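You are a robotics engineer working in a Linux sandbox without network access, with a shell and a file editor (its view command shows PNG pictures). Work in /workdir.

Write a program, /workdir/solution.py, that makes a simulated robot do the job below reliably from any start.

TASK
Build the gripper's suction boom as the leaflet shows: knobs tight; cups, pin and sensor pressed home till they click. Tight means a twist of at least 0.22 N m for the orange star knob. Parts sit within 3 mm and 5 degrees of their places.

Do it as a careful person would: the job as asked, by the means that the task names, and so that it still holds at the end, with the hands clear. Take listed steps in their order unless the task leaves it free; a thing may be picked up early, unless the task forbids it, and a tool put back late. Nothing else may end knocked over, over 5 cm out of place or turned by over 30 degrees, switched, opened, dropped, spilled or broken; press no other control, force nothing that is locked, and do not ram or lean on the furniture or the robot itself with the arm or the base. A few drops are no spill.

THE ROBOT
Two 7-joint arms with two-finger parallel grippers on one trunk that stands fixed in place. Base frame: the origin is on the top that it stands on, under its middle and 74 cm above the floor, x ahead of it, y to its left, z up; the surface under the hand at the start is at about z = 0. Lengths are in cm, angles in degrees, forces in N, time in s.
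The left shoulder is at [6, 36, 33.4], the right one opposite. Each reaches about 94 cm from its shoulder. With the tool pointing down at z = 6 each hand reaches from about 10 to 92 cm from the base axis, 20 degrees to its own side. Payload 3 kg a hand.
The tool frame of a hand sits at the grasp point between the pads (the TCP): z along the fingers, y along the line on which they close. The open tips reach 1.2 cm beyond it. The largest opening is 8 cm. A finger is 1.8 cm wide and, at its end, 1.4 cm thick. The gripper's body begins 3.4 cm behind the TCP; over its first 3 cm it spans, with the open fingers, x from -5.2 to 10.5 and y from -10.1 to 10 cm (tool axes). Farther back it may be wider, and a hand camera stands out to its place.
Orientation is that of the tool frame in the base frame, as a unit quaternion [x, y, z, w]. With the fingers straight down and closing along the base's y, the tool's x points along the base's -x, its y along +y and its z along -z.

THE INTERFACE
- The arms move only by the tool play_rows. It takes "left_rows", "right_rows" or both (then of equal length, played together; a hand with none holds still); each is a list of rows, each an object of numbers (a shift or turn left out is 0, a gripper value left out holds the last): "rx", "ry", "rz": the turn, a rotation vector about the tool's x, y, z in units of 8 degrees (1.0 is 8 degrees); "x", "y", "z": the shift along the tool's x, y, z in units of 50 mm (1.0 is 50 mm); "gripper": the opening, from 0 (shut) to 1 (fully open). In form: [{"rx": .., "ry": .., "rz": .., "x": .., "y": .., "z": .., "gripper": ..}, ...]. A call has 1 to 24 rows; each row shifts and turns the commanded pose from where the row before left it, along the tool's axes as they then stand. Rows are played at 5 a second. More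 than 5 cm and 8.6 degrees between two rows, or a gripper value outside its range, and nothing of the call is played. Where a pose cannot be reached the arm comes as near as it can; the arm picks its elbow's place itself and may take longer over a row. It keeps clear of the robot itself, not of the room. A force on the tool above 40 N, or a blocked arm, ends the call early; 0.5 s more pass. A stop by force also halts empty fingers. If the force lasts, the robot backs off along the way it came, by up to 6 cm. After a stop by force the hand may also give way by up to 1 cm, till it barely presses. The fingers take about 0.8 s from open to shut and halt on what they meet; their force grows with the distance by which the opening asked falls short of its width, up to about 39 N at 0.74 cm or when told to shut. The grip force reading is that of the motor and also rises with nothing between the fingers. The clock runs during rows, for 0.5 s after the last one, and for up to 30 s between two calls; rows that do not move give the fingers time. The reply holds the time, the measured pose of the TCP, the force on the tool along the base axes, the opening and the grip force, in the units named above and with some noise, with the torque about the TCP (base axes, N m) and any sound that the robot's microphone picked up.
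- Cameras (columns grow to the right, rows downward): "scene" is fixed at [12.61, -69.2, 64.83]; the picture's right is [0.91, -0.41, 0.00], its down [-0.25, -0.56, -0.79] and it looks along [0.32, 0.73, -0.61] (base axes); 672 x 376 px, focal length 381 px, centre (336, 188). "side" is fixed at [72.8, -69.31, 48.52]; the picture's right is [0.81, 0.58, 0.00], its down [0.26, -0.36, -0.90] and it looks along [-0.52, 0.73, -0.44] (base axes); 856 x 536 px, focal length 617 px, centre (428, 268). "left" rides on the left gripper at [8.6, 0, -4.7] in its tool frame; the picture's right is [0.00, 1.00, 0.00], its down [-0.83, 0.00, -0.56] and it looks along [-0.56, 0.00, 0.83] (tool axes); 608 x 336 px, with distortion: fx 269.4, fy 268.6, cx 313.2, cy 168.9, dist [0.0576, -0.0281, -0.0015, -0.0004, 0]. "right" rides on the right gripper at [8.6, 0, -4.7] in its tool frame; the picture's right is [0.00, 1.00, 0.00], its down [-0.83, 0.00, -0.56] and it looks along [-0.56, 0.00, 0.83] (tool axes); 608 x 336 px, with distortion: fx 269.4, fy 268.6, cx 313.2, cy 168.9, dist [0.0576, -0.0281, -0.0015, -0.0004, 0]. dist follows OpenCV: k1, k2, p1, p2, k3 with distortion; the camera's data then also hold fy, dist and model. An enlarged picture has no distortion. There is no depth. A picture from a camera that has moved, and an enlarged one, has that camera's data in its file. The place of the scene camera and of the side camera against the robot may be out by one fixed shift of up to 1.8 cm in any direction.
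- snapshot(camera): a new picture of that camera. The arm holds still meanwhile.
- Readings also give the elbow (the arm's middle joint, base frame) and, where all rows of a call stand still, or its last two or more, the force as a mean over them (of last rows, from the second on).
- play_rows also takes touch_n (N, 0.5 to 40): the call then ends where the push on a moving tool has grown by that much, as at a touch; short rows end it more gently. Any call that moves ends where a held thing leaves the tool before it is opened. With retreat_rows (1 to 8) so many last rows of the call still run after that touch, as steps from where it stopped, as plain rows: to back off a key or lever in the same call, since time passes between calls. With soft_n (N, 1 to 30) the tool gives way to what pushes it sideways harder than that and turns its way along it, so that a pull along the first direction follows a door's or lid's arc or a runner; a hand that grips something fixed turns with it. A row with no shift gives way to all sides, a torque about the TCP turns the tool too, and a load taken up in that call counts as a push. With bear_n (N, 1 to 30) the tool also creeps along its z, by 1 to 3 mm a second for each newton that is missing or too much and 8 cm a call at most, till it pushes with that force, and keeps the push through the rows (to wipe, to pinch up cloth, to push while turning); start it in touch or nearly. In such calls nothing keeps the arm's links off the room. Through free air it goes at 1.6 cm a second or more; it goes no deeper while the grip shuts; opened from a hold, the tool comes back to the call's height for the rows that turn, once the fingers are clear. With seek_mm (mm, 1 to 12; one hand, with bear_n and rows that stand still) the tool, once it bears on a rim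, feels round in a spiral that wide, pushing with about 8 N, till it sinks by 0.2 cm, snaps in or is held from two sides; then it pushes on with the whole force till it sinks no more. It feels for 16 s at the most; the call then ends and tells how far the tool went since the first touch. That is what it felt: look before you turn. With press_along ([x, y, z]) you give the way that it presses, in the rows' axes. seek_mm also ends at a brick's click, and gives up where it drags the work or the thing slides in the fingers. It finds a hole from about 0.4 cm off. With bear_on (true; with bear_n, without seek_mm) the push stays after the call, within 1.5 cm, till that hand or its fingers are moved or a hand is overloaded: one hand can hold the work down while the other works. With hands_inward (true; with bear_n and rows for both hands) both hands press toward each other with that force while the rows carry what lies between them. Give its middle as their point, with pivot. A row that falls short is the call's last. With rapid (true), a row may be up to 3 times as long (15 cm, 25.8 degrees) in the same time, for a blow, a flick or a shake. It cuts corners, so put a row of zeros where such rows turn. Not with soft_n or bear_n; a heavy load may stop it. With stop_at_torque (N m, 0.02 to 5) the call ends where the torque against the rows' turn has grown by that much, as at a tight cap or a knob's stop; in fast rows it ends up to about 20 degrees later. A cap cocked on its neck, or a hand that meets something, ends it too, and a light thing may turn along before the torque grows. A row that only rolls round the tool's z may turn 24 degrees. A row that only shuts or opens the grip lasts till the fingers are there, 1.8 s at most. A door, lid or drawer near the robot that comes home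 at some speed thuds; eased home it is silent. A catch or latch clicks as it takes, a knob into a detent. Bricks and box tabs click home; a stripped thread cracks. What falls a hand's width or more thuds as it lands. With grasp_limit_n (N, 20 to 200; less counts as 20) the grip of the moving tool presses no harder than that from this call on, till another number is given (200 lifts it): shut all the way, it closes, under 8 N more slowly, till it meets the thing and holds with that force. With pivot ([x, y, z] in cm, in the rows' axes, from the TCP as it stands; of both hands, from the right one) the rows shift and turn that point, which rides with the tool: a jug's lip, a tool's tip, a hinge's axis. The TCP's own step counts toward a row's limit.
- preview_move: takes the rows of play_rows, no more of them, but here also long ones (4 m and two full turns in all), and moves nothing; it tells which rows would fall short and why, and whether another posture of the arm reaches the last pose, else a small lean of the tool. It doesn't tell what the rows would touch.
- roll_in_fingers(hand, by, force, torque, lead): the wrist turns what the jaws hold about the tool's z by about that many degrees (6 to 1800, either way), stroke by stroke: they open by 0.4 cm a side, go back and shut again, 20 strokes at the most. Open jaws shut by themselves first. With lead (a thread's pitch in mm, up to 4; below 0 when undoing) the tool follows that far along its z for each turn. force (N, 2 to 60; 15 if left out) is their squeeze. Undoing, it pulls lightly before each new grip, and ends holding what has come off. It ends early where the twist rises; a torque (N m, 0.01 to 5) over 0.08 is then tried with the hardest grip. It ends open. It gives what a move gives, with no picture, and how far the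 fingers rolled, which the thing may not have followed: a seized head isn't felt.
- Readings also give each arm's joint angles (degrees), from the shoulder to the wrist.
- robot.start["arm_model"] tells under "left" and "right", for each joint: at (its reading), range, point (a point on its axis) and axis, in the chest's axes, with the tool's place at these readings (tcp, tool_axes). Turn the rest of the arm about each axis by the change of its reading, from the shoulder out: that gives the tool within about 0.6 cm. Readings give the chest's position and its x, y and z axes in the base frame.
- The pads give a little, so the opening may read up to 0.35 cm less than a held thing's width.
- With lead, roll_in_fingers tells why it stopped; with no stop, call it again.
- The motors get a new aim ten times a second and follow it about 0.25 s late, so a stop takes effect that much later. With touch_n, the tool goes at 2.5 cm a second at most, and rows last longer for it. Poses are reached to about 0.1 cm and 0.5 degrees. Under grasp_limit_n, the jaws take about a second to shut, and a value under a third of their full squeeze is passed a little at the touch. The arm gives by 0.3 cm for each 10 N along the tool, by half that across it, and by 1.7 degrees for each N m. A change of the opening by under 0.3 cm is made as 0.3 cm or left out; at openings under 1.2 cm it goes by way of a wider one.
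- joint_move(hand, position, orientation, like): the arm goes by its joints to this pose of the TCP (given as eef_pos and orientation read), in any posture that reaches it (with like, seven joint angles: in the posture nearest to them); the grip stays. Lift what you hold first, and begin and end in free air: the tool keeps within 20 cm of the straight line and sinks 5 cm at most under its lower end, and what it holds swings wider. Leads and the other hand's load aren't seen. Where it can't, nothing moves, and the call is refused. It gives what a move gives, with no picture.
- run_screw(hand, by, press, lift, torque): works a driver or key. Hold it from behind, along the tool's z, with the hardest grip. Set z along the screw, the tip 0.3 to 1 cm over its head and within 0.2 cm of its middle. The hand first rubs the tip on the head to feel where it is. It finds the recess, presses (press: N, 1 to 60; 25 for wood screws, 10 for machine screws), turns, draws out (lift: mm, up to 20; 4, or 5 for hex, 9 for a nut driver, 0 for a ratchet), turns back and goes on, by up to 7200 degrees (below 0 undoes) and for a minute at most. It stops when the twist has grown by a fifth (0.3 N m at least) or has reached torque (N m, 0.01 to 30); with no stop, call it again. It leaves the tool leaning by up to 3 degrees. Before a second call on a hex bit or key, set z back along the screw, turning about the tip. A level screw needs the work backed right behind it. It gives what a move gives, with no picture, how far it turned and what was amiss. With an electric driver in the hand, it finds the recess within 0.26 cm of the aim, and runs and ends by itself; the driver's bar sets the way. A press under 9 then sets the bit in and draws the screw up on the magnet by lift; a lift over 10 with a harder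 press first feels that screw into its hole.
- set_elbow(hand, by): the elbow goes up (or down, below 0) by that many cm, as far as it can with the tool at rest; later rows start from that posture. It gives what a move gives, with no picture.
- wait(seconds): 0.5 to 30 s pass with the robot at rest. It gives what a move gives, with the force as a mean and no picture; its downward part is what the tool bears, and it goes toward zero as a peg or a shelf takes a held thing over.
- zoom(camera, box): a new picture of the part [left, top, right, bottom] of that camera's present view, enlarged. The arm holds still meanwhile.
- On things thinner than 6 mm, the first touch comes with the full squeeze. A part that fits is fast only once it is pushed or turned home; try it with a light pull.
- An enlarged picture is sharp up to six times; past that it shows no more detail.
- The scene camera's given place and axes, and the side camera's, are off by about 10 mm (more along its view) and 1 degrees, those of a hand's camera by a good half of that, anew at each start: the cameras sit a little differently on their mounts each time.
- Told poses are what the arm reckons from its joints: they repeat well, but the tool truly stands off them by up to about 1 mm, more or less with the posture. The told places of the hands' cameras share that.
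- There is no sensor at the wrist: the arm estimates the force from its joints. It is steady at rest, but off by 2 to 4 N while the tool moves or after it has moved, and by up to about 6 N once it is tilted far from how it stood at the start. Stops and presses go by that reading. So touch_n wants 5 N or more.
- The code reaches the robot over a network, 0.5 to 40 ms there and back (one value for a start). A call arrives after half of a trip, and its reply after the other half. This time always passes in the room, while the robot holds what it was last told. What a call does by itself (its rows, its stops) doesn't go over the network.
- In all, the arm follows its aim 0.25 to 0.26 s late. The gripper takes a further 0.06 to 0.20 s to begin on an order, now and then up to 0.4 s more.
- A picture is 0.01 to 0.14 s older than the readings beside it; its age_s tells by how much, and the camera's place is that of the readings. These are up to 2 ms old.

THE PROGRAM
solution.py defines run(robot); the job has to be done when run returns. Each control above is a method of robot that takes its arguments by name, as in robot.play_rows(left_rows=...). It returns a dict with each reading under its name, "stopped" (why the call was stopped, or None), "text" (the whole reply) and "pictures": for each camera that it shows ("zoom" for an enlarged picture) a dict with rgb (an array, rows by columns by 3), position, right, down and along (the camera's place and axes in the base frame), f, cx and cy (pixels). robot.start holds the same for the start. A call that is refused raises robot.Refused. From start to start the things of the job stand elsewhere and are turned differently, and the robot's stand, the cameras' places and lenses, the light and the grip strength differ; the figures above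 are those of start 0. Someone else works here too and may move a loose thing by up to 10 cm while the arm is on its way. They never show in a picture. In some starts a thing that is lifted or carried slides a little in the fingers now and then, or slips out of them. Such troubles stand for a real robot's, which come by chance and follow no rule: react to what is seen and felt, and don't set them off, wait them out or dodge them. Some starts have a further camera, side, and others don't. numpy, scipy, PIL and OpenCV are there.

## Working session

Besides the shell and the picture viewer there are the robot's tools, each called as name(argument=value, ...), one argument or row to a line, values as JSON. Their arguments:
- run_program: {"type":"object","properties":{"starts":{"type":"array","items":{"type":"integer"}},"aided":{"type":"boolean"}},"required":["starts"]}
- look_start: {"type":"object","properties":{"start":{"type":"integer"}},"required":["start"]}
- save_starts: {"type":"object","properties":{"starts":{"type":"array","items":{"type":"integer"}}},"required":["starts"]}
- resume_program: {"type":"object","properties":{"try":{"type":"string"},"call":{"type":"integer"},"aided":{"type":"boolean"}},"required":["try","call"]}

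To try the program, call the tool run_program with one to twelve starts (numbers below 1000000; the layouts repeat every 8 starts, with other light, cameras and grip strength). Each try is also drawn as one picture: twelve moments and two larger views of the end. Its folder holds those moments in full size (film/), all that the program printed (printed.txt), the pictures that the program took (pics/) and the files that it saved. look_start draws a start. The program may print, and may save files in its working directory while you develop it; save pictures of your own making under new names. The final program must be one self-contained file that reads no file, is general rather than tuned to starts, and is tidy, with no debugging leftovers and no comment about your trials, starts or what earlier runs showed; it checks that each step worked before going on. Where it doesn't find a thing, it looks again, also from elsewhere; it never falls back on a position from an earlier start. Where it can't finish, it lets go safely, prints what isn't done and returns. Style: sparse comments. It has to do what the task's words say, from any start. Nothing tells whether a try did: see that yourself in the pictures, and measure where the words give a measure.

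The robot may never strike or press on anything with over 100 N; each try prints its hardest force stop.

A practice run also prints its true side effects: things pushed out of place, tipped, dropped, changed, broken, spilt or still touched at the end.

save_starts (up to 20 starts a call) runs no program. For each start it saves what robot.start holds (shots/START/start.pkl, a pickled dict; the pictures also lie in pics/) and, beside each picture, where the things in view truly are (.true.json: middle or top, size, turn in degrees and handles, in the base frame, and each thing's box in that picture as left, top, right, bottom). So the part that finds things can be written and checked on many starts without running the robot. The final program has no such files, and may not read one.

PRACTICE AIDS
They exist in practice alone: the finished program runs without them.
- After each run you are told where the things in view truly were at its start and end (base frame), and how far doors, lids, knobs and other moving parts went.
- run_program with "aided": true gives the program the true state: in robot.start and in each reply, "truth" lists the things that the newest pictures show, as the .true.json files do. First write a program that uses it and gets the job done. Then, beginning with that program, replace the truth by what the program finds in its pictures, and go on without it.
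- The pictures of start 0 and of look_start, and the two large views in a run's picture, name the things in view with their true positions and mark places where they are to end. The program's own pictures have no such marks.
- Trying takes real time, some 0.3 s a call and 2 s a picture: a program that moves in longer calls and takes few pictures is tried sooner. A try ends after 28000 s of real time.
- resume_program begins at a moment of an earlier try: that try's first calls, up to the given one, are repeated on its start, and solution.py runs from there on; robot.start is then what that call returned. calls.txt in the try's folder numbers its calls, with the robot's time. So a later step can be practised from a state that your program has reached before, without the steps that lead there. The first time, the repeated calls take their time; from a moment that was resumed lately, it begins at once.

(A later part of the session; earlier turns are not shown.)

```bash
cd /workdir; sed -n 340,661p dev/p6_job.py; cat dev/dbg.py; cat dev/x10.py
```

```text
    def drag(self, plan):
        hand, part, tips = plan.hand, plan.part, held_at(plan.grasp)
        if not hand.feel(shifted(part.pose @ tips, z=0.25), 0.4, 8):
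            hand.play([hand.aim] * 10, rest=0, bear_n=9, bear_on=True)
            hand.aim = part.pose @ tips
            hand.play(between(hand.aim, plan.seat @ tips, 0.15), bear_n=9, bear_on=True)
            hand.aim = hand.pose
            part.pose = shifted(part.pose, *(hand.aim - part.pose @ tips)[:2, 3])
        hand.go([shifted(hand.aim, z=APPROACH)], step=1.0)
        if plan.grasp.hold:
            self.doubt(part)
        else:
            self.examine(hand, part)

    def take(self, plan):
        hand, part, grasp = plan.hand, plan.part, plan.grasp
        start = hand.aim
        blocked = hand.feel(pick_pose(part.pose, grasp), 0.5, 8)
        if not blocked:
            hand.play([hand.aim], rest=1)
            hand.grip(0, grasp_limit_n=200)
        if blocked or hand.opening < 0.6 or abs(hand.opening - grasp.width) > (0.4 if plan.final or not grasp.hold else 9):
            self.doubt(part)
            hand.grip(wide(part.kind, grasp, True))
            hand.go([start], step=1.0)
            raise Trouble(f'the {part.kind} was not gripped')
        self.world.loose.remove(part)
        part.pose = swung(part.pose, grasp)
        hand.load, hand.held_width, hand.origin = part, hand.opening, plan._replace(seat=part.pose)
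        if plan.way[2] < 0.5:
            hand.origin = plan._replace(seat=shifted(part.pose, *plan.way[:2] * APPROACH), way=UP)
        self.note_hold(plan)
        self.drive(hand, [shifted(hand.aim, *plan.way * 1.5)], step=0.3, rest=0)
        self.drive(hand, [shifted(hand.aim, *plan.way * (APPROACH - 1.5))], step=1.5)

    def note_hold(self, plan):
        """Measures the gripped part before it is lifted, and notes how it looks in the fingers."""
        hand, part = plan.hand, plan.part
        picture = hand.picture([part], 1.5)
        spread = (0.3 if plan.grasp.skew else 0.05, 0.08, 0, 0, 0, yaw_spread(part, 1.5) * (part.kind not in RODS))
        result = fit([part], [picture], self.world.things(), spread, levelled(picture.tool))
        check_truth(part, picture)
        log('NOTE', part.kind, carried(result.motion, part.middle()) - part.middle(), np.round(result[1:], 2))
        if result.edge > 0.15:
            move([part], result.motion)
        check_truth(part, picture)
        part.pieces = SHAPES[part.kind]
        hand.look = marked(part, picture)
        part.pose = hand.aim @ inverse(picture.tool) @ part.pose

    def check_hold(self, plan):
        """Looks whether the part has slid in the fingers, and how far."""
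        hand, part = plan.hand, plan.part
        if not hand.holds():
            raise Trouble(f'the {part.kind} has slipped out of the fingers')
        hold = inverse(hand.aim) @ part.pose
        picture = hand.picture([part.at(hand.pose @ hold)], 1.5)
        seen = hand.look.at(picture.tool @ hold)
        pivot = levelled(picture.tool)
        still, *slides = (fit([seen], [picture], [], (0.2 * k, 0.03, 0.25 * k, 0.3 * k, 3 * k, 2 * k * (part.kind == 'arm')), pivot, 14)
                          for k in (0.15, 1, 2, 4))
        slid = max(slides, key=lambda slide: slide.edge)
        for r in (still, slid):
            change = inverse(pivot) @ r.motion @ pivot
            log('HOLD', part.kind, change[:3, 3], turn_between(np.eye(4), change), np.round(r[1:], 2))
        check_truth(seen, picture)
        if slid.edge > max(0.25, 1.25 * still.edge):
            log('SLID')
            check_truth(seen.at(slid.motion @ seen.pose), picture)
            part.pose = hand.aim @ inverse(picture.tool) @ slid.motion @ seen.pose

    def tool_for(self, hand, seat, height):
        """The tool pose that puts the load that high over the seat."""
        return shifted(seat, z=height) @ inverse(hand.load.pose) @ hand.aim

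    def lower(self, hand, seat, height, step, force=6.0):
        """Lowers the load until it meets something, and gives its height over the seat."""
        hold = inverse(hand.aim) @ hand.load.pose
        hand.feel(self.tool_for(hand, seat, height), step, force)
        hand.load.pose = hand.aim @ hold
        if not hand.holds():
            raise Trouble(f'the {hand.load.kind} has slipped out of the fingers')
        return (hand.pose @ hold)[2, 3] - seat[2, 3]

    def let_go(self, plan, way=UP):
        hand, part = plan.hand, plan.part
        hand.grip(wide(part.kind, plan.grasp))
        hand.load, part.pose = None, plan.seat
        hand.go([shifted(hand.aim, *way * 5)], step=1.2)

    def set_down(self, plan, way=UP):
        hand, part, made_up = plan.hand, plan.part, bool(plan.grasp.hold)
        self.travel(hand, self.tool_for(hand, shifted(plan.seat, *way * 3), 0))
        if not made_up:
            self.check_hold(plan)
        if self.lower(hand, shifted(plan.seat, *way * 0.8), 0, 0.5, 10) < 0.3:
            self.lower(hand, plan.seat, -0.1 if made_up else 0.05, 0.06)
        if made_up:
            self.doubts.append(nearest_rest(part.at(plan.seat))[2])
        else:
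            self.world.loose.append(part)
        self.let_go(plan, -hand.aim[:3, 2] if made_up else way)

    def insert(self, plan, fasten=None):
        """Brings the part down onto its seat, feeling round for the way in; fasten(plan, height) tells whether it took."""
        hand, part, seat = plan.hand, plan.part, plan.seat
        clear, stop = ENTRY[part.kind]
        self.travel(hand, self.tool_for(hand, seat, HOVER[part.kind]))
        for attempt in range(16):
            if attempt % 4 == 0:
                self.drive(hand, [self.tool_for(hand, seat, HOVER[part.kind])], step=1.0, rest=2)
                self.check_hold(plan)
            aim = shifted(seat, *carried(frame(yaw=137.5 * attempt), (0.07 * math.sqrt(attempt), 0, 0)))
            height = self.lower(hand, aim, clear + 0.6, 0.5, 10)
            hand.sounds.clear()
            if height < clear + 0.9:
                height = self.lower(hand, aim, stop - 0.7, 0.1)
            log('HEIGHT', part.kind, attempt, round(height, 2))
            hold = inverse(hand.aim) @ part.pose
            if stop - 0.4 < height < clear + 0.3 and (fasten(plan, height) if fasten else height < stop + 0.4):
                return
            part.pose = hand.aim @ hold
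            self.drive(hand, [shifted(hand.aim, z=max(0.5, clear + 0.6 - height))], step=0.3, rest=0)
        raise Trouble(f'the {part.kind} does not go onto its seat')

    @staticmethod
    def press_home(plan, height):
        """Pushes harder and harder until the part clicks, but only lightly while it may stand on a rim."""
        hand = plan.hand
        start = hand.aim
        for depth in np.arange(0.3, 3.2, 0.3):
            if 'snap' in hand.sounds or not hand.play(between(hand.aim, shifted(start, z=-depth), 0.1), rest=0):
                break
            sunk = start[2, 3] - hand.pose[2, 3]
            if depth - sunk > (0.8 if height - sunk > 0.45 else 2.0) or height - sunk < -0.8:
                break
        hand.play(between(hand.aim, shifted(hand.pose, z=-0.1), 0.3))
        return hand.sounds[-1:] == ['snap']

    @staticmethod
    def start_thread(plan, height):
        """Gives the knob a first turn and tries it with a light pull."""
        hand = plan.hand
        axis, hold = frame(*plan.part.pose[:3, 3]), inverse(hand.aim) @ plan.part.pose
        hand.play([axis @ frame(yaw=-FIRST_TURN * k / 4) @ inverse(axis) @ hand.aim for k in range(1, 5)])
        start, before = hand.aim, hand.pose[2, 3]
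        hand.play(between(start, shifted(start, z=0.48), 0.12), rest=2)
        risen = hand.pose[2, 3] - before
        log('PULL', round(risen, 2))
        hand.play(between(hand.aim, start, 0.25))
        plan.part.pose = hand.aim @ hold
        return risen < 0.17

    def screw_down(self, plan):
        """Turns the knob stroke by stroke until it twists the jaws apart, and tells whether it did."""
        hand, grasp = plan.hand, plan.grasp
        axis = frame(*(plan.part.pose + hand.pose - hand.aim)[:2, 3], plan.seat[2, 3] + ENTRY['knob'][1])
        hold = pose_of((0, 0, 0), plan.seat[:3, :3]) @ held_at(grasp)
        hand.load = None

        def swing(start, end, lead):
            yaws = np.linspace(start, end, max(1, math.ceil(abs(end - start) / 8)) + 1)[1:]
            return [axis @ frame(z=-FEED * (turned + lead * (yaw - start)), yaw=-yaw) @ hold for yaw in yaws]

        def turn_to(mark, lead):
            """Gives the angle that the hand got to."""
            if hand.play(swing(at, mark, lead), rest=1 - lead):
                return mark
            mishaps.append(mark)
            return mark + wrap(-heading_of(hand.pose @ inverse(hold)) - mark)

        turned, at, mishaps = 0, FIRST_TURN, []
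        square = (FIRST_TURN + grasp.spin) % 60
        while turned < THREAD + 800 and len(mishaps) < 12:
            hand.grip(wide('knob', grasp))
            at = turn_to(square, 0)
            if at != square:
                continue
            hand.grip(0, grasp_limit_n=24)
            snug = hand.opening
            if snug < 2.6:
                raise Trouble('the knob has come off its stud')
            if snug > 3.1:
                mishaps.append(square)
                square = (square + (-1) ** len(mishaps) * np.interp(snug, (3.0, 3.18, 3.32, 3.4), (0, 10, 20, 30))) % 60
                log('ASKANCE', snug, square)
                continue
            late = turned + grasp.stroke > THREAD - 400
            for mark in np.linspace(square, grasp.stroke, math.ceil((grasp.stroke - square) / 30) + 1 if late else 2)[1:]:
                reached = turn_to(mark, 1)
                turned, at = turned + reached - at, reached
                if late and hand.opening > snug + 0.15:
                    log('TIGHT', turned, hand.opening - snug)
                    return True
                if at != mark:
                    break
            log('STROKE', turned, snug, hand.opening)
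            square = at % 60
        return False

    def confirm(self, plan):
        """Looks whether the part has stayed on its seat."""
        part = plan.part
        picture = plan.hand.picture([part])
        guesses = variants(part)[:2 if part.kind == 'knob' else 1]
        (found,), result = best_fit(guesses, [picture], self.world.things(part), (0.15, 0.15, 0.15, 0, 0, 10 * (part.kind == 'knob')))
        log('CONFIRM', part.kind, found.middle() - part.middle(), np.round(result[1:], 2))
        check_truth(part, picture)
        if not convincing(part.kind, result, 0.75):
            self.examine(plan.hand, part)

    def mount(self, plan, step):
        kind = plan.part.kind
        self.take(plan)
        self.insert(plan, {'knob': self.start_thread, **dict.fromkeys(('cup', *RODS), self.press_home)}.get(kind))
        try:
            if kind == 'knob' and not self.screw_down(plan):
                self.remarks.append(f'Not done: the knob on stud {step.stud} was not felt to come tight')
            self.mounted[step] = plan.part
            self.world.fitted.append(plan.part)
        finally:
            self.let_go(plan)
        self.confirm(plan)

    def relocate(self, plan, planner):
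        plan = self.approach(plan, lambda: planner().indirect([plan.hand]))
        if plan.grasp.use == 'drag':
            self.drag(plan)
        else:
            self.take(plan)
            self.set_down(plan)

    def unload(self):
        """Puts what a hand still holds back where it was taken from."""
        for hand in self.hands:
            if hand.load:
                hand.play([hand.aim], rest=2)
                part, origin = hand.load, hand.origin
                if not hand.holds():
                    hand.load = None
                elif upright(part.at(origin.seat)) and origin.seat[2, 3] > 0.3:
                    self.insert(origin)
                    self.doubts.append(part)
                    self.let_go(origin)
                else:
                    self.set_down(origin, origin.way)
                    if part in self.world.loose:
                        self.doubt(part)

    # the whole job

    def open_steps(self):
        return [step for step in STEPS if self.mounted.get(step) not in self.world.fitted]

    def tidy(self):
        """Stands up a fallen part, or moves one that is in the way or would be shut in; tells whether there was one."""
        world = self.world
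        coming = [Thing(step.kind, self.seat(step)) for step in self.open_steps() if step.kind in SYMMETRY]
        for part in sorted((thing for thing in world.loose if self.tidied[thing] < 2), key=self.tidied.__getitem__):
            self.tidied[part] += 1
            saddle = part.kind in ('arm', 'block')
            seat = next((self.seat(step) for step in self.open_steps() if step.kind == part.kind and saddle),
                        shifted(self.seat(SADDLES[3]), z=6))

            def planner():
                later = [thing for thing in world.things(part) if thing in world.fitted or thing.kind not in ('arm', 'block')]
                return Planner(self.hands, world, part, seat, None if saddle else Obstacles([*later, *coming, world.fence]))

            fallen = not upright(part) and part.kind not in RODS
            on_boom = part.points()[:, 2].min() > 3 and not self.step_at(part)
            at_risk = part.kind in ('knob', 'spring') and any(thing.kind != 'knob' for thing in coming)
            if fallen or on_boom or at_risk and next(planner().direct(self.hands), NO_PLAN).cost > 4:
                self.relocate(self.first_reachable(planner().indirect(self.hands)), planner)
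                return True
            self.tidied[part] = 2
        return False

    def work_on(self, step, detours):
        """Mounts a part for the step, or else gets one into a better place; tells which it did."""
        parts = [thing for thing in self.world.loose if thing.kind == step.kind]
        parts = [part for part in parts if self.step_at(part) == step] or parts
        try:
            plan = self.first_reachable(self.offers(parts, self.seat(step), detours))
        except Trouble:
            for part in parts:
                self.doubt(part)
            raise

        def planner():
            return Planner(self.hands, self.world, plan.part, self.seat(step))

        if plan.final:
            self.measure(plan.hand, step)
            self.mount(self.approach(plan, lambda: planner().direct([plan.hand])), step)
        else:
            self.relocate(plan, planner)
        return plan.final

    def build(self):
        self.survey()
        effort, detours = Counter(), Counter()
        while self.open_steps():
            step = self.open_steps()[0]
            effort[step] += 1
            if effort[step] > 45:
                raise Trouble(f'the {step.kind} could not be brought to stud {step.stud}')
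            try:
                self.unload()
                if self.doubts or self.lacking():
                    self.search()
                    effort[step] += 15 * self.stuck()
                elif not self.tidy():
                    detours[step] += not self.work_on(step, detours[step])
                    self.failed.clear()
            except Trouble as trouble:
                log('TROUBLE', trouble)
                self.measured = None

    def finish(self):
        self.unload()
        for hand in self.hands:
            self.park(hand)

# ---- dev only
import pickle, time, traceback
np.set_printoptions(precision=2, suppress=True, linewidth=200)
LOG = open('log.txt', 'w')
class Spy:
    def __init__(s, robot):
        s.r = robot; s.start = robot.start; s.Refused = robot.Refused; s.n = 0; s.clock = 0; s.truth = None
    def __getattr__(s, name):
        def f(**k):
            try:
                r = getattr(s.r, name)(**k)
            except s.r.Refused as e:
                s.n += 1
                log('REFUSED', name, e); raise
            s.n += 1
            s.clock = r.get('clock', s.clock)
            if 'truth' in r and name in ('zoom', 'snapshot'):
                T = r['truth']; s.truth = T['things'] if isinstance(T, dict) else T
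            if name == 'preview_move':
                if 'fall short' in r['text']: log('  preview', ' '.join(r['text'].split())[:170])
            elif 'left_eef_pos' in r:
                h = 'left' if 'left_rows' in k or k.get('hand') == 'left' else 'right'
                extra = {a: v for a, v in r.items() if not a.startswith(('left_', 'right_', 'chest', 'left joints', 'right joints', 'stopped', 'stops so', 'head pan')) and a not in ('text', 'truth', 'pictures', 'clock')}
                R = Rotation.from_quat(r[h + '_orientation']).as_matrix()
                log('  ', h[0], len(k.get(h + '_rows', [])), {a: v for a, v in k.items() if 'rows' not in a} or '', r[h + '_eef_pos'], 'yaw %.0f lean %.0f' % (np.degrees(np.arctan2(-R[0, 1], R[1, 1])), np.degrees(np.arccos(min(1, -R[2, 2])))), 'F', r[h + '_wrist_force'], 'Tz', r[h + '_torque'][2], 'op', r[h + '_opening'], r[h + '_grip_force'], 'E', np.round(r[h + '_elbow']).astype(int), 'sw %.0f' % swivel(h, r),
                    (r['stopped'] or '').replace('the force on the tool changed by as much as was asked', 'TOUCH').split('; the comm')[0][:200], extra or '')
            return r
        return f
SPY = []
def swivel(h, r):
    S = np.array([6, 36 if h == 'left' else -36, 33.4]); u = np.array(r[h + '_eef_pos']) - 20.7 * Rotation.from_quat(r[h + '_orientation']).as_matrix()[:, 2] - S
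    u /= np.linalg.norm(u); side = np.cross((0, 0, 1), u); side /= np.linalg.norm(side); e = r[h + '_elbow'] - S
    return np.degrees(np.arctan2(e @ side, e @ np.cross(u, side)))
def log(*a):
    print('%d %.0f' % (SPY[0].n, SPY[0].clock) if SPY else '', *a, file=LOG, flush=True)
def dump(x):
    def plain(v):
        if isinstance(v, Thing): return ('T', v.kind, v.pose, [tuple(q) for q in v.pieces])
        return [plain(w) for w in v] if isinstance(v, (list, tuple)) else v
    name = 'd%04d.pkl' % SPY[0].n
    pickle.dump(plain(x), open(name, 'wb')); return name
def xyy(T):
    return np.r_[T[:3, 3], np.degrees(np.arctan2(T[1, 0], T[0, 0])), np.degrees(np.arccos(np.clip(T[2, 2], -1, 1)))]
_picture = Hand.picture
def picture(self, *a, **k):
    p = _picture(self, *a, **k)
    ok, png = cv2.imencode('.png', p.rgb[:, :, ::-1])
    p.name = 'p%04d' % SPY[0].n
    p.truth = SPY[0].truth
    pickle.dump(dict(png=png, f=p.f, cx=p.centre[0], cy=p.centre[1], side=self.side, tool=p.tool, opening=self.opening, mount=self.mount, told=self.told_mount, truth=SPY[0].truth, load=None if self.load is None else (self.load.kind, self.load.pose)), open(p.name + '.pkl', 'wb'))
    log('PIC', p.name, self.side, 'f %.0f' % p.f)
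    return p
Hand.picture = picture
KN = {'black cup arm': 'arm', 'yellow stem spring': 'spring', 'red locator block': 'block', 'blue bellows cup': 'cup', 'tall locating pin': 'pin', 'orange-tipped sensor': 'sensor', 'orange star knob': 'knob'}
MID = {'arm': (2.3, 0, 3.65), 'block': (0, 0, 1.5), 'knob': (0, 0, 1.2), 'spring': (0, 0, 1.65), 'cup': (0, 0, 2.05), 'pin': (0, 0, 5.05), 'sensor': (0, 0, 4.05)}
def check_truth(thing, picture):
    T = [t for t in getattr(picture, 'truth', None) or [] if KN.get(t['name']) == thing.kind]
    if T:
        m = carried(thing.pose, MID[thing.kind])
        t = min(T, key=lambda t: np.linalg.norm(m - t['centre']))
        sy = SYMMETRY.get(thing.kind)
        log('    truth err', m - t['centre'], 'yaw %.1f' % ((xyy(thing.pose)[3] - t['yaw'] - 90 - 30 * (sy == 60) + sy / 2) % sy - sy / 2) if sy else '', 'tilt', t['tilt'], 'vs %.1f' % xyy(thing.pose)[4])
def run(robot):
    robot = Spy(robot); SPY.append(robot)
    t0 = time.process_time()
    job = Job(robot)
    try:
        job.build(); job.finish()
        log('DONE', time.process_time() - t0); print('done')
    except Exception as e:
        log(traceback.format_exc()); print('failed:', repr(e))

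# drop harness: lets go 1..7 s after a lift
class Drop:
    due = None; rng = None; chance = {}; count = 0
_getattr = Spy.__getattr__
def _ga(s, name):
    f = _getattr(s, name)
    if name != 'play_rows': return f
    def g(**k):
        side = 'left' if 'left_rows' in k else 'right'; rows = k[side + '_rows']
        if any(r.get('gripper', 0) > 0 for r in rows): Drop.due = None
        if Drop.due is None or 'touch_n' in k or 'bear_n' in k: return f(**k)
        n = max(0, int(Drop.due / 0.2))
        if n >= len(rows):
            Drop.due -= 0.2 * len(rows) + 0.7; return f(**k)
        Drop.due = None; rows = [dict(r) for r in rows[:n + 1]]
        rows[-1]['gripper'] = min(1, s.op[side] / 8 + 0.12); Drop.count += 1
        f(**{side + '_rows': rows + [{}]}); r = dict(f(**{side + '_rows': [{'gripper': 0}, {}]}))
        log('FORCED DROP', r[side + '_eef_pos']); r['stopped'] = 'the held thing left the tool'
        return r
    return g
Spy.__getattr__ = _ga
_note = Job.note_hold
def note_hold(self, plan):
    _note(self, plan); SPY[0].op = {plan.hand.side: plan.hand.opening}
    if Drop.rng is None: Drop.rng = np.random.default_rng(int(abs(self.hands[0].told_mount[0, 3] + self.hands[0].mount[0, 3]) * 1e4))
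    if Drop.rng.random() < Drop.chance(plan.part.kind): Drop.due = Drop.rng.uniform(0.8, 6.5)
Job.note_hold = note_hold
Drop.chance = staticmethod(lambda kind: 0.16 if Drop.count < 4 else 0)
```

```bash
cd /workdir; cat dev/p2_vision.py; cat dev/lg.sh dev/show.sh dev/ed.py
```

```text
# ---------------------------------------------------------------- pictures

HUES = {'red': (-3, 11), 'orange': (22, 12), 'yellow': (56, 22), 'blue': (222, 26)}
RAY_STEPS = np.r_[np.geomspace(0.006, 0.3, 28), np.linspace(0.32, 0.9, 30)]


def ramp(value, low, high):
    return np.clip((value - low) / (high - low), 0, 1)


class Picture:
    """An undistorted picture of a hand camera with its colour and edge maps."""

    def __init__(self, data, hand, tool, opening):
        self.rgb, self.f = data['rgb'], data['f']
        self.centre = np.array([data['cx'], data['cy']], float)
        self.size = np.array(self.rgb.shape[1::-1])
        self.hand, self.tool = hand, tool
        self.fingers = fingers(tool, opening)
        self.maps = {}

    @property
    def camera(self):
        return self.tool @ self.hand.mount

    def project(self, points, camera=None):
        local = carried(inverse(self.camera if camera is None else camera), points)
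        return local[..., :2] / np.maximum(local[..., 2:], 0.1) * self.f + self.centre

    def on_level(self, pixels, z):
        eye = self.camera
        rays = np.c_[(np.atleast_2d(pixels) - self.centre) / self.f, np.ones(len(np.atleast_2d(pixels)))] @ eye[:3, :3].T
        return eye[:3, 3] + rays * (z - eye[2, 3]) / np.minimum(rays[:, 2:], -0.05)

    def shows(self, points, things):
        """Which of the points lie in the picture with none of the things in front."""
        pixels = self.project(points)
        seen = ((pixels > 3) & (pixels < self.size - 4)).all(1)
        rays = points[seen, None] + (self.camera[:3, 3] - points[seen, None]) * RAY_STEPS[:, None]
        seen[seen] = distance([*self.fingers, *things], rays, 0.0).min(1, initial=0) > -0.02
        return seen

    def colour(self, name, blur=0):
        """How surely each pixel has that colour, from 0 to 1."""
        if (name, blur) in self.maps:
            return self.maps[name, blur]
        if blur:
            value = cv2.GaussianBlur(self.colour(name), (0, 0), blur)
        else:
            rgb = cv2.GaussianBlur(self.rgb.astype(np.float32), (0, 0), 0.9)
            hue, saturation, bright = cv2.split(cv2.cvtColor(rgb, cv2.COLOR_RGB2HSV))
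            red, green, blue = cv2.split(np.log(rgb + 12))
            greenness = green - (red + blue) / 2
            if name in HUES:
                middle, half = HUES[name]
                value = ramp(np.abs(wrap(hue - middle)), half + 4, half - 4) * ramp(bright, 20, 40)
                value *= ramp(saturation, 0.5, 0.62) if name == 'blue' else ramp(saturation, 0.28, 0.45)
            else:
                value = ramp(greenness, 0.17, 0.09) * ramp(saturation * bright, 85, 55) * ramp(red - blue, 0.6, 0.4)
                value *= {'black': ramp(bright, 150, 100), 'grey': ramp(bright, 35, 70), 'steel': 1}[name]
        self.maps[name, blur] = value
        return value

    def slopes(self, blur):
        """Colour gradients, scaled so that every clear edge peaks at about 1."""
        if ('slopes', blur) not in self.maps:
            smooth = cv2.GaussianBlur(np.sqrt(self.rgb.astype(np.float32) + 4), (0, 0), blur)
            gx, gy = (cv2.Sobel(smooth, -1, k, 1 - k, scale=(blur + 0.6) / 8) for k in (1, 0))
            peak = cv2.dilate(np.sqrt((gx ** 2 + gy ** 2).sum(2)), np.ones((2 * blur + 7, 2 * blur + 7)))
            gain = 1 / np.sqrt(cv2.blur(peak, (3, 3)) ** 2 + 0.5 ** 2)[..., None]
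            self.maps['slopes', blur] = gx * gain, gy * gain
        return self.maps['slopes', blur]

    def silhouette(self, things, grow):
        mask = np.zeros(self.rgb.shape[:2], np.uint8)
        for thing in things:
            for piece in thing.pieces:
                points = carried(thing.pose, skin(piece, 1.0))
                points = points[carried(inverse(self.camera), points)[:, 2] > 1]
                if len(points):
                    cv2.fillConvexPoly(mask, cv2.convexHull(self.project(points).round().astype(np.int32)), 1)
        return cv2.dilate(mask, np.ones((2 * grow + 1, 2 * grow + 1), np.uint8)) > 0


def sample(image, pixels, beyond=0.0):
    return cv2.remap(image, pixels.astype(np.float32), None, cv2.INTER_LINEAR, borderValue=beyond)


def edges_of(thing, eye, spacing):
    """Points and directions of the thing's edges and of its outline as seen from eye."""
    if thing.marks:
        return carried(thing.pose, thing.marks[0]), thing.marks[1] @ thing.pose[:3, :3].T
    eye = carried(inverse(thing.pose), eye)
    points, directions = [], []
    for piece in thing.pieces:
        for z in {piece.z0, piece.z1}:
            ring, along = rim(piece, z, spacing)
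            for other in thing.pieces:
                if piece.hu and other.hu and other.colour == piece.colour and other is not piece:
                    apart = piece_distance(other, ring) > 0.01
                    ring, along = ring[apart], along[apart]
            points.append(ring)
            directions.append(along)
        height = piece.z1 - piece.z0
        if height and not piece.lobes:
            if piece.hu:
                feet = tops = [(a * piece.hu, b * piece.hv) for a in (-1, 1) for b in (-1, 1)]
            else:
                u, v = eye[0] - piece.u, eye[1] - piece.v
                cosine = (piece.r0 + (piece.r1 - piece.r0) * (eye[2] - piece.z0) / height) / (math.hypot(u, v) + 1e-6)
                angles = [math.atan2(v, u) + s * math.acos(cosine) for s in (-1, 1)] if abs(cosine) < 1 else []
                feet, tops = ([(r * math.cos(a), r * math.sin(a)) for a in angles] for r in (piece.r0, piece.r1))
            count = math.ceil(height / spacing)
            for foot, top in zip(feet, tops):
                foot, top = np.r_[foot, piece.z0], np.r_[top, piece.z1]
                points.append(foot + (piece.u, piece.v, 0) + np.outer(np.arange(count) + 0.5, top - foot) / count)
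                directions.append(np.tile(top - foot, (count, 1)))
    directions = np.vstack(directions) @ thing.pose[:3, :3].T
    return carried(thing.pose, np.vstack(points)), directions / np.linalg.norm(directions, axis=1, keepdims=True)


def marked(thing, picture):
    """The thing with the edges that the picture shows on it in place of those of its shape."""
    points = np.vstack([thing.points(0.06), edges_of(thing, picture.camera[:3, 3], 0.03)[0]])
    points = points[np.random.default_rng(0).permutation(len(points))[:30000]]
    gx, gy = (sample(slope, picture.project(points)[None])[0] for slope in picture.slopes(1))
    xx, xy, yy = (gx * gx).sum(1), (gx * gy).sum(1), (gy * gy).sum(1)
    strong = np.flatnonzero(np.hypot(xx - yy, 2 * xy) > 0.5)
    strong = strong[picture.shows(points[strong], [thing])][:400]
    angles = np.arctan2(2 * xy, xx - yy)[strong] / 2
    along = np.c_[-np.sin(angles), np.cos(angles)] @ picture.camera[:3, :2].T
    return Thing(thing.kind, thing.pose, marks=(carried(inverse(thing.pose), points[strong]), along @ thing.pose[:3, :3]))


@lru_cache(None)
def paint(pieces, spacing):
    """For each colour, points just under the surface of the pieces that have it."""
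    result = {}
    for piece in pieces:
        if piece.colour and piece.z1 > piece.z0:
            inset = min(0.15, (piece.z1 - piece.z0) / 3)
            core = piece._replace(z0=piece.z0 + inset, z1=piece.z1 - inset, **{
                name: getattr(piece, name) - inset for name in ('hu', 'hv', 'r0', 'r1') if getattr(piece, name)})
            points = skin(core, spacing)
            for mark in pieces:
                if mark.z1 == mark.z0:
                    points = points[piece_distance(mark._replace(z0=-9, z1=99), points) > 0.05]
            result.setdefault(piece.colour, []).append(points)
    return {colour: np.vstack(points) for colour, points in result.items()}


class Template:
    """The edges and colours that a picture should show of some things."""

    def __init__(self, picture, things, others):
        self.picture = picture
        everything = [*things, *others]
        spacing = round(0.08 * math.sqrt(extent(things)), 2)
        points, directions = map(np.vstack, zip(*(edges_of(t, picture.camera[:3, 3], spacing) for t in things)))
        seen = picture.shows(points, everything)
        self.edges, self.directions = points[seen], directions[seen]
        self.colours, self.count, self.grain = [], 0, 2.5 * spacing
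        for thing in things:
            for colour, points in paint(thing.pieces, self.grain).items():
                points = carried(thing.pose, points)
                rest = tuple(piece for piece in thing.pieces if piece.colour != colour and piece.z1 > piece.z0)
                cover = [t for t in everything if t is not thing] + ([Thing('', thing.pose, rest)] if rest else [])
                points = points[picture.shows(points, cover)]
                if len(points):
                    self.colours.append((colour, points))
                    self.count += len(points)
        self.length = len(self.edges) * spacing
        self.scale = picture.f / np.linalg.norm(things[0].middle() - picture.camera[:3, 3])

    def match(self, motions, blur):
        """For each motion of the things, the shares of edge and of colour that the picture bears out."""
        picture = self.picture
        poses = (inverse(picture.camera) @ motions).astype(np.float32)

        def pixels(points):
            local = points.astype(np.float32) @ poses[:, :3, :3].transpose(0, 2, 1) + poses[:, None, :3, 3]
            return local[..., :2] / np.maximum(local[..., 2:], 0.1) * np.float32(picture.f) + np.float32(picture.centre)

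        at = pixels(self.edges)
        along = pixels(self.edges + 0.1 * self.directions) - at
        along /= np.linalg.norm(along, axis=2, keepdims=True) + 1e-6
        gx, gy = (sample(slope, at) for slope in picture.slopes(blur))
        across = np.linalg.norm(gx * along[..., 1:] - gy * along[..., :1], axis=2)
        strength = np.maximum(across - np.linalg.norm(gx * along[..., :1] + gy * along[..., 1:], axis=2), 0)
        edge = (strength ** 1.5).mean(1)
        if not self.count:
            return edge, edge * 0 + 1
        return edge, sum(sample(picture.colour(c, blur), pixels(p)).sum(1) for c, p in self.colours) / self.count


Fit = namedtuple('Fit', 'motion edge colour length')


def fit(things, pictures, others, spread, pivot=None, rounds=10, tries=250):
    """Finds the rigid motion of the things, within spread about the pivot, that matches the pictures best."""
    pivot = frame(*things[0].middle()) if pivot is None else pivot
    spread = np.array(spread, float)
    free = np.flatnonzero(spread)
    lever = spread * np.repeat([1, math.radians(extent(things) / 3)], 3)
    rng = np.random.default_rng(0)

    def motions(draws):
        deltas = np.zeros((len(draws), 6))
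        deltas[:, free] = draws * spread[free]
        result = np.tile(np.eye(4), (len(draws), 1, 1))
        result[:, :3, :3] = Rotation.from_rotvec(deltas[:, 3:], degrees=True).as_matrix()
        result[:, :3, 3] = deltas[:, :3]
        return pivot @ result @ inverse(pivot)

    mean, cover = np.zeros(len(free)), np.eye(len(free))
    for step in range(rounds):
        if step in (0, rounds // 2):
            start = motions(mean[None])[0]
            moved = [thing.at(start @ thing.pose) for thing in things]
            templates = [Template(picture, moved, others) for picture in pictures]
            templates = [t for t in templates if len(t.edges) > 8]
            if not templates:
                return Fit(start, 0.0, 0.0, 0.0)
            weights = np.array([t.length for t in templates]) / sum(t.length for t in templates)
        draws = rng.multivariate_normal(mean, cover, tries * (2 if step == 0 else 1))
        draws[0] = mean
        trial = motions(draws) @ inverse(start)
        wander = (np.sqrt(np.diag(cover)) * lever[free]).max() * min(1.0, 2.5 - 2.5 * (step + 1) / rounds)
        score = -0.004 * (draws ** 2).sum(1)
        for template, weight in zip(templates, weights):
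            blur = min((1, 2, 4, 8), key=lambda b: abs(b - 0.35 * wander * template.scale))
            edge, colour = template.match(trial, blur)
            score += weight * (edge + (0.6 if step < rounds // 2 else 0.2) * colour)
        best = draws[np.argsort(-score)[:tries // 10]]
        cover = 0.25 * cover + 0.9 * np.cov(best.T).reshape(cover.shape) + 0.3 * np.outer(*[best.mean(0) - mean] * 2)
        mean = best.mean(0)
    motion = motions(mean[None])
    edge, colour = weights @ np.array([t.match(motion @ inverse(start), 1) for t in templates])[..., 0]
    return Fit(motion[0], float(edge), float(colour), sum(t.length for t in templates))


GRID = 0.4
AREA = (4, 70, -66, 74)


def sightings(thing, colour, pictures, known, yaws, least):
    """Poses on the table where the pictures, less the known things, have a patch of the thing's colour and form."""
    points = carried(thing.pose, paint(thing.pieces, GRID / 2)[colour])
    xs, ys = np.arange(*AREA[:2], GRID), np.arange(*AREA[2:], GRID)
    cells = np.stack(np.meshgrid(xs, ys, np.percentile(points[:, 2], 75), indexing='ij'), -1)[:, :, 0]
    total, count = np.zeros((2, len(xs), len(ys)), np.float32)
    for picture in pictures:
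        pixels = picture.project(cells)
        valid = sample(1 - picture.silhouette([*picture.fingers, *known], 1).astype(np.float32), pixels)
        valid *= ((pixels > 0) & (pixels < picture.size - 1)).all(2)
        total += valid * sample(picture.colour(colour), pixels)
        count += valid
    share = total / np.maximum(count, 0.5)
    half = math.ceil(np.abs(points[:, :2]).max() * 1.2 / GRID) + 5
    scores = []
    for yaw in yaws:
        body = np.zeros((2 * half + 1, 2 * half + 1), np.float32)
        body[tuple(np.round(carried(frame(yaw=yaw), points)[:, :2] / GRID).astype(int).T + half)] = 1
        halo = cv2.dilate(body, np.ones((7, 7))) - cv2.dilate(body, np.ones((3, 3)))
        scores.append(cv2.filter2D(share, -1, body / body.sum() - 0.8 * halo / halo.sum(), borderType=cv2.BORDER_CONSTANT))
    best = np.max(scores, 0)
    peaks = np.argwhere((best >= cv2.dilate(best, np.ones((7, 7)))) & (best > least))
    peaks = sorted(peaks, key=lambda peak: -best[tuple(peak)])
    turn = np.argmax(scores, 0)
    return [(float(best[i, j]), frame(xs[i], ys[j], 0, yaws[turn[i, j]]) @ thing.pose) for i, j in peaks]


def dark_spots(picture, width):
    """Middles of the dark round spots that are about width pixels wide."""
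    grey = cv2.GaussianBlur(picture.rgb.astype(np.float32).mean(2), (0, 0), 0.7)
    size = int(1.2 * width) * 2 + 1
    ground = cv2.morphologyEx(grey, cv2.MORPH_CLOSE, cv2.getStructuringElement(cv2.MORPH_ELLIPSE, (size, size)))
    _, _, stats, middles = cv2.connectedComponentsWithStats((grey < 0.55 * ground).astype(np.uint8))
    left, top, wide, high, area = stats.T
    good = (area > 0.3 * width ** 2) & (area < 1.6 * width ** 2) & (area > 0.66 * wide * high)
    good &= (left > 1) & (top > 1) & (left + wide < picture.size[0] - 1) & (top + high < picture.size[1] - 1)
    return middles[good]

# usage: lg.sh RUN  -> log without motion lines
grep -v '^[0-9]* [0-9]*    [lr] [0-9]' /workdir/runs/$1/log.txt | grep -v ' PIC ' | cut -c1-220
# usage: show.sh RUN FROM TO
awk -v a=$2 -v b=$3 '$1>=a && $1<=b' /workdir/runs/$1/log.txt | grep -v " PIC \|preview" | sed "s/; the commanded.*//; s/{'hardest press[^}]*}//; s/the held thing left the tool/LEFT/; s/ (left hand)\| (right hand)//" | cut -c1-${4:-200}
def sub(p, *pairs):
    s = open(p).read()
    for a, b in pairs:
        assert s.count(a) == 1, (p, s.count(a), a)
        s = s.replace(a, b)
    open(p, 'w').write(s)
def cut(p, a, b, new):
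    s = open(p).read(); i = s.index(a); j = s.index(b, i) if b else len(s)
    open(p, 'w').write(s[:i] + new + s[j:])
P1,P2,P3,P4,P5,P6=('dev/%s.py'%n for n in('p1_geom','p2_vision','p3_motion','p4_world','p5_plan','p6_job'))
```

```bash
cd /workdir; grep -n "TROUBLE\|FORCED\|NO ROUTE" runs/034_start1/log.txt | head -12 | cut -c1-200; n=$(grep "TROUBLE" runs/034_start1/log.txt | grep "out of reach" | head -1 | cut -d' ' -f1); echo $n; awk -v a=$((n-16)) -v b=$((n+6)) '$1>=a && $1<=b' runs/034_start1/log.txt | grep -v " PIC " | cut -c1-330
```

```text
55:96 48 NO ROUTE 26 d0096.pkl
78:202 91 NO ROUTE 0 d0202.pkl
283:353 314 TROUBLE the left hand was stopped: out of reach
312:381 316 NO ROUTE 26 d0381.pkl
313:381 316 TROUBLE no free way for the left hand
342:409 318 NO ROUTE 26 d0409.pkl
343:409 318 TROUBLE no free way for the left hand
372:437 321 NO ROUTE 26 d0437.pkl
373:437 321 TROUBLE no free way for the left hand
402:465 323 NO ROUTE 26 d0465.pkl
403:465 323 TROUBLE no free way for the left hand
432:493 326 NO ROUTE 26 d0493.pkl
353
337 294    l 22  [33.11, 54.22, 14.58] yaw 0 lean 34 F [2.1, 0.1, 0.1] Tz 0.2 op 2.6 0.0 E [13 40 65] sw 0  
339 294 EXAMINE arm [26.98 54.03  0.    0.    0.  ] -> [27.08 54.06  0.    1.18  0.  ] [ 0.45  0.99 57.98]
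339 294     truth err [-0.02  0.01 -0.05] yaw 0.2 tilt 0 vs 0.0
340 294 PLAN arm left mount 2.82 [5.  5.  1.2 0.  0.  0.  0.  0. ] mount 0 lean 0 0 [0. 0. 1.] [  25.01   12.48    5.2  -179.97    0.  ]
342 298    l 10  [32.05, 54.2, 10.99] yaw 1 lean 0 F [1.3, 0.0, 0.9] Tz 0.19 op 2.6 0.0 E [ 8 40 66] sw 3  
343 298 LAST [0. 0.] [ 0.47  0.95 57.98]
343 298     truth err [-0.02  0.01 -0.05] yaw 0.1 tilt 0 vs 0.0
344 299    l 1  [32.14, 54.22, 11.0] yaw 1 lean 0 F [1.5, 0.7, 0.2] Tz 0.16 op 2.6 0.1 E [ 8 40 66] sw 3  
345 302    l 12 {'touch_n': 8} [32.12, 54.13, 4.98] yaw 1 lean 0 F [0.9, 0.9, 0.2] Tz 0.25 op 2.6 0.1 E [18 42 64] sw -4  
346 303    l 2  [32.1, 54.11, 4.98] yaw 1 lean 0 F [0.9, 0.8, 0.2] Tz 0.26 op 2.6 0.1 E [18 42 64] sw -4  
347 304    l 3 {'grasp_limit_n': 200} [32.11, 54.11, 4.98] yaw 1 lean 0 F [0.9, 0.8, 0.3] Tz 0.25 op 1.2 33.1 E [18 42 64] sw -4  
348 304     truth err [-0.02  0.01 -0.05] yaw 0.1 tilt 0 vs 0.0
348 304 NOTE arm [-0.01 -0.04  0.  ] [ 0.43  0.9  46.02]
348 304     truth err [-0.03 -0.03 -0.05] yaw -0.3 tilt 0 vs 0.0
349 306    l 5  [32.12, 54.14, 6.48] yaw 1 lean 0 F [0.0, 0.3, -2.5] Tz 0.01 op 1.2 32.8 E [15 41 64] sw -2  
350 307    l 4  [32.03, 54.14, 10.98] yaw 1 lean 0 F [0.9, 0.6, -2.4] Tz -0.01 op 1.2 33.2 E [ 8 40 66] sw 4  
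352 313    l 24  [25.84, 16.26, 15.16] yaw -152 lean 0 F [0.9, 1.0, -1.9] Tz 0.01 op 1.2 32.7 E [12 52 61] sw 29  
353 314    l 6  [21.22, 13.1, 15.15] yaw -174 lean 0 F [0.8, 1.2, -3.2] Tz 0.08 op 1.2 32.5 E [17 54 59] sw 37  {'left hand out of reach, approached as far as the arm can': "row 4 (row 4: the arm would meet the robot's body; short by 1.4 cm and 6.0 degrees)"}
353 314 TROUBLE the left hand was stopped: out of reach
354 315    l 3  [21.21, 13.11, 15.15] yaw -174 lean 0 F [0.6, 1.0, -3.3] Tz 0.11 op 1.2 32.6 E [17 54 59] sw 37  
355 316    l 0 {'hand': 'left', 'by': 25} [21.21, 13.11, 15.15] yaw -174 lean 0 F [0.6, 1.0, -3.3] Tz 0.11 op 1.2 33.1 E [17 54 59] sw 37  {'left hand out of reach, approached as far as the arm can': 'row 1'}
356 316   preview left hand would fall short: row 14 (row 14: the arm would meet the robot's body; short by 3.4 cm and 0.0 degrees; another posture of the arm reaches the last pose)
357 316   preview left hand would fall short: row 15 (row 15: the arm would meet the robot's body; short by 3.6 cm and 0.0 degrees; another posture of the arm reaches the last pose)
358 316   preview left hand would fall short: row 15 (row 15: the arm would meet the robot's body; short by 3.4 cm and 0.0 degrees; another posture of the arm reaches the last pose)
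359 316   preview left hand would fall short: row 15 (row 15: the arm would meet the robot's body; short by 0.4 cm and 0.0 degrees; another posture of the arm reaches the last pose)
```

```bash
cd /workdir; ls runs | sed 's/_start.*//' | sort | uniq -c | tr '\n' ' '; echo; for d in runs/*; do if [ -f $d/log.txt ] && ! grep -q "FORCED" $d/log.txt; then awk -v d=$d '/ PLAN /{k=$4" "$6; n++} /left the tool/{print d, n, k, $2}' $d/log.txt; fi; done | head -60
```

```text
      1 002       1 003       8 004       1 005       1 006       1 007       1 008       1 009       1 010       1 011       1 012       8 013       1 014       1 015       1 016       1 017       1 018       1 019       2 020       2 021       8 022       1 023       1 024       1 025       8 026       1 027       1 028       2 029      12 030       1 031       4 032       8 033       4 034 
runs/021_start3 2 knob stage 164
runs/021_start3 2 knob stage 164
runs/021_start3 4 arm mount 266
runs/021_start3 4 arm mount 266
runs/022_start1 20 knob mount 1720
runs/022_start11 8 knob mount 924
runs/022_start4 13 knob mount 781
runs/026_start0 17 knob mount 1600
runs/026_start0 17 knob mount 1600
runs/026_start10 9 knob mount 643
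runs/026_start10 9 knob mount 643
runs/026_start5 5 arm stage 372
runs/026_start5 5 arm stage 372
runs/026_start5 22 knob mount 2073
runs/026_start5 22 knob mount the
runs/026_start6 8 knob mount 522
runs/026_start6 8 knob mount 522
runs/026_start6 10 knob mount 703
runs/026_start6 10 knob mount the
runs/026_start7 9 knob mount 580
runs/026_start7 9 knob mount the
runs/030_start16 4 arm mount 256
runs/030_start16 4 arm mount 256
runs/030_start16 19 sensor mount 1597
runs/030_start16 19 sensor mount 1597
runs/030_start17 2 knob stage 172
runs/030_start17 2 knob stage 172
runs/030_start20 21 sensor mount 1878
runs/030_start20 21 sensor mount 1878
runs/030_start21 10 knob mount 833
runs/030_start21 10 knob mount 833
runs/030_start21 15 spring mount 1804
runs/030_start21 15 spring mount 1804
runs/030_start25 11 knob mount 898
runs/030_start25 11 knob mount 898
runs/030_start3 3 arm mount 247
runs/030_start3 3 arm mount 247
runs/030_start5 5 arm mount 305
runs/030_start5 5 arm mount 305
runs/032_start11 1 cup mount 151
runs/032_start11 1 cup mount 151
runs/032_start23 7 knob mount 521
runs/032_start23 7 knob mount 521
runs/033_start11 3 arm mount 218
runs/033_start11 3 arm mount 218
```

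```bash
cd /workdir; cat dev/t_common.py; cat dev/t23.py; ls dev; ls runs/034_start3 | head -20 | tr '\n' ' '
```

```text
import sys,pickle,glob,json,time
exec(open('dev/p1_geom.py').read()); exec(open('dev/p2_vision.py').read())
sys.path.insert(0,'dev')
from mont import mont
np.set_printoptions(precision=3,suppress=True,linewidth=170)
CAM_AX = np.array([[0, 1., 0], [-0.8266, 0, -0.5627], [-0.5627, 0, 0.8266]]).T
U,_,V=np.linalg.svd(CAM_AX); MOUNT=pose_of([8.58,0,-4.72],U@V)
class H:
    def __init__(s,m): s.mount=m
X=np.load('tmp/D0.npy'); H0={'left':H(MOUNT@twist(X[:6])),'right':H(MOUNT@twist(X[6:12]))}
def old(f,hand=None):
    p=pickle.load(open(f,'rb')); h=p['hand']
    C=np.c_[p['right'],p['down'],p['along']]; U,_,V=np.linalg.svd(C); C=U@V
    return Picture(p,hand or H0[h],pose_of(p['last'][h+'_eef_pos'],C@MOUNT[:3,:3].T),p['last'][h+'_opening'])
def draw(pic,things,others=(),z=2,col=(255,0,255),im=None):
    if im is None: im=cv2.resize((255*(pic.rgb[:,:,::-1]/255.)**.75).astype(np.uint8),None,fx=z,fy=z,interpolation=cv2.INTER_CUBIC)
    for th in things:
        t=Template(pic,[th],[o for o in [*things,*others] if o is not th])
        for u in pic.project(t.edges): cv2.circle(im,tuple(int(x) for x in ((u+.5)*z-.5)*16),20,col,-1,cv2.LINE_AA,4)
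    return im
def xyy(T): return np.r_[T[:3,3],np.degrees(np.arctan2(T[1,0],T[0,0]))]
def load(f,hand=None):
    d=pickle.load(open(f,'rb')); d['rgb']=cv2.imdecode(d['png'],1)[:,:,::-1].copy()
    p=Picture(d,hand or H(d['mount']),d['tool'],d['opening']); p.d=d; p.name=f; p.truth=d['truth']; return p
def bgr(p): return p.rgb[:,:,::-1].copy()
exec(open('dev/p3_motion.py').read()); exec(open('dev/p4_world.py').read())
VERB=[1]
def log(*a):
    if VERB[0]: print(*a)
KN={'black cup arm':'arm','yellow stem spring':'spring','red locator block':'block','blue bellows cup':'cup','tall locating pin':'pin','orange-tipped sensor':'sensor','orange star knob':'knob'}
def true_things(pics):
    T={}
    for p in pics:
        for t in p.truth:
            k=KN.get(t['name'])
            if not k: continue
            x,y,_=t['centre']; yaw=t['yaw']+90
            P=frame(x,y,t['foot_top_z'][0],yaw+(30 if k=='knob' else 0))@frame(-2.3 if k=='arm' else 0)
            T[(k,round(x),round(y))]=Thing(k,P)
    return list(T.values())
# offline: planning for fallen parts
import sys; args=sys.argv[1:]; sys.argv=sys.argv[:1]; __name__='x'
exec(open('dev/sim.py').read())
def setup(n, phase):
    j=Sim(R(0)); j.v=0; j.parts,j.leaf=truth(n),json.load(open('tmp/leaf.json'))[n]; j.survey(); W=j.world
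    for st in STEPS[:phase]:
        t=[t for t in W.loose if t.kind==st.kind][0]; W.loose.remove(t); t.pose=j.seat(st); W.fitted.append(t); j.mounted[st]=t
    return j
PH={'arm':1,'block':3,'knob':5,'spring':9,'cup':12,'sensor':14,'pin':15}
def place(j,kind,k,u,v,yaw):
    W=j.world; W.loose.remove([t for t in W.loose if t.kind==kind][0])
    t=rests(kind)[k].moved(W.boom.pose@frame(u,v,0,yaw))
    if distance(W.things(),t.points(0.4)).min()<0.02: return None
    W.loose.append(t); return t
def desc(p): return '%s %s c%.1f w%.1f lean %.0f->%.0f way%s'%(p.hand.side[0],'M' if p.final else p.grasp.use,p.cost,p.grasp.width,lean(pick_pose(p.part.pose,p.grasp)),lean(p.seat@held_at(p.grasp)),p.way)+('' if p.final or p.grasp.use=='drag' else ' off %.0f turns %d'%nearest_rest(p.part.at(p.seat))[:2])
if args[0]=='free':
  for kind in args[1:] or PH:
    for k in range(len(RESTS[kind])):
        if RESTS[kind][k][2]==0: continue
        for u,v,yaw in((-12,-12,30),(12,-12,200),(8,30,100)):
            j=setup(0,PH[kind]); t=place(j,kind,k,u,v,yaw)
            if not t: continue
            t0=time.time(); p=next(j.offers([t],j.seat(STEPS[PH[kind]]),0),None)
            print(kind,k,(u,v,yaw),desc(p) if p else None,'%.0fs'%(time.time()-t0),flush=True)
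if args[0]=='map':
    kind,k=args[1],int(args[2]); j=setup(int(args[3]),PH[kind]); W=j.world; W.loose.remove([t for t in W.loose if t.kind==kind][0])
    rest=rests(kind)[k]; now=nearest_rest(rest)[1]; around=W.around()
    G=[g for g in fallen_grasps(rest) if (g.use=='mount' if kind in RODS else g.use=='carry' and any(c<15*now for c,_ in islice(turnings(rest,g),1)))]
    print(len(G),'grasps',sorted({(round(lean(pick_pose(rest.pose,g))),round(g.width,1)) for g in G}))
    print('    ',' '.join('%4d'%u for u in range(-24,33,4)))
    for v in range(52,-56,-8):
        row=[]
        for u in range(-24,33,4):
            c=[]
            for yaw in range(0,360,45):
                t=rest.moved(W.boom.pose@frame(u,v,0,yaw))
                if distance(W.things(),t.middle())<2: c.append(math.inf); continue
                c.append(next(plans(j.hands,t,around,lambda h,g:(0,frame()),G),NO_PLAN).cost)
            n=sum(x<math.inf for x in c); row.append('%d/%-2.0f'%(n,min(c)) if n else '   .')
        print('%4d'%v,' '.join(row),flush=True)
def chain(j,t,st):
    out=[]
    for n in range(5):
        p=next(j.offers([t],j.seat(st),n),None)
        if not p: return out+['NONE']
        out.append(desc(p).split(' way')[0])
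        if p.final: return out
        j.world.loose.remove(t)
        if p.grasp.use=='drag' or not p.grasp.hold: t=t.at(p.seat)
        else: t=nearest_rest(t.at(p.seat))[2]
        out[-1]+=' @%s'%carried(inverse(j.world.boom.pose),t.middle())[:2].round().astype(int)
        j.world.loose.append(t)
    return out+['LOOP']
if args[0]=='rand':
  for seed in range(int(args[1]),int(args[2])):
    rng=np.random.default_rng(seed); kind=list(PH)[seed%7]; t=None
    while not t:
        L=int(rng.integers(8)); j=setup(L,PH[kind]); k=int(rng.integers(len(RESTS[kind]))); u,v,yaw=rng.normal(2,9),rng.uniform(-32,32),rng.uniform(0,360)
        t=place(j,kind,k,u,v,yaw)
    t0=time.time(); print(seed,'L%d'%L,kind,k,'(%.0f %.0f %.0f)'%(u,v,yaw),' | '.join(chain(j,t,STEPS[PH[kind]])),'%.0fs'%(time.time()-t0),flush=True)
if args[0]=='rodmount':
  for kind in RODS:
    G=final_grasps(kind)
    print(kind,[(round(lean(held_at(g))),round(held_at(g)[2,3],1),int(np.sign(held_at(g)[2,0]))) for g in G])
    for L in (0,1,3,5):
        j=setup(L,PH[kind]); t=[t for t in j.world.loose if t.kind==kind][0]; A=j.world.around(t)
        for h in j.hands:
            print(' L',L,h.side[0],' '.join('%4.1f'%place_cost(h,kind,g,j.seat(STEPS[PH[kind]]),A)[0] for g in G))
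base.py
build.sh
cal0.py
cal1.py
dbg.py
ed.py
lg.sh
m1.py
m2.py
mont.py
p1_geom.py
p2_vision.py
p3_motion.py
p4_world.py
p5_plan.py
p6_job.py
rect.py
show.sh
sim.py
t1.py
t10.py
t11.py
t12.py
t13.py
t14.py
t15.py
t16.py
t17.py
t18.py
t19.py
t2.py
t20.py
t21.py
t22.py
t23.py
t3.py
t4.py
t5.py
t6.py
t7.py
t8.py
t9.py
t_common.py
x1.py
x10.py
x2.py
x3.py
x4.py
x5.py
x6.py
x7.py
x8.py
x9.py
calls.txt film film.png log.txt p0006.pkl p0009.pkl p0012.pkl p0015.pkl p0020.pkl p0023.pkl p0026.pkl p0029.pkl p0032.pkl p0035.pkl p0038.pkl p0041.pkl p0044.pkl p0047.pkl p0051.pkl p0057.pkl 
```

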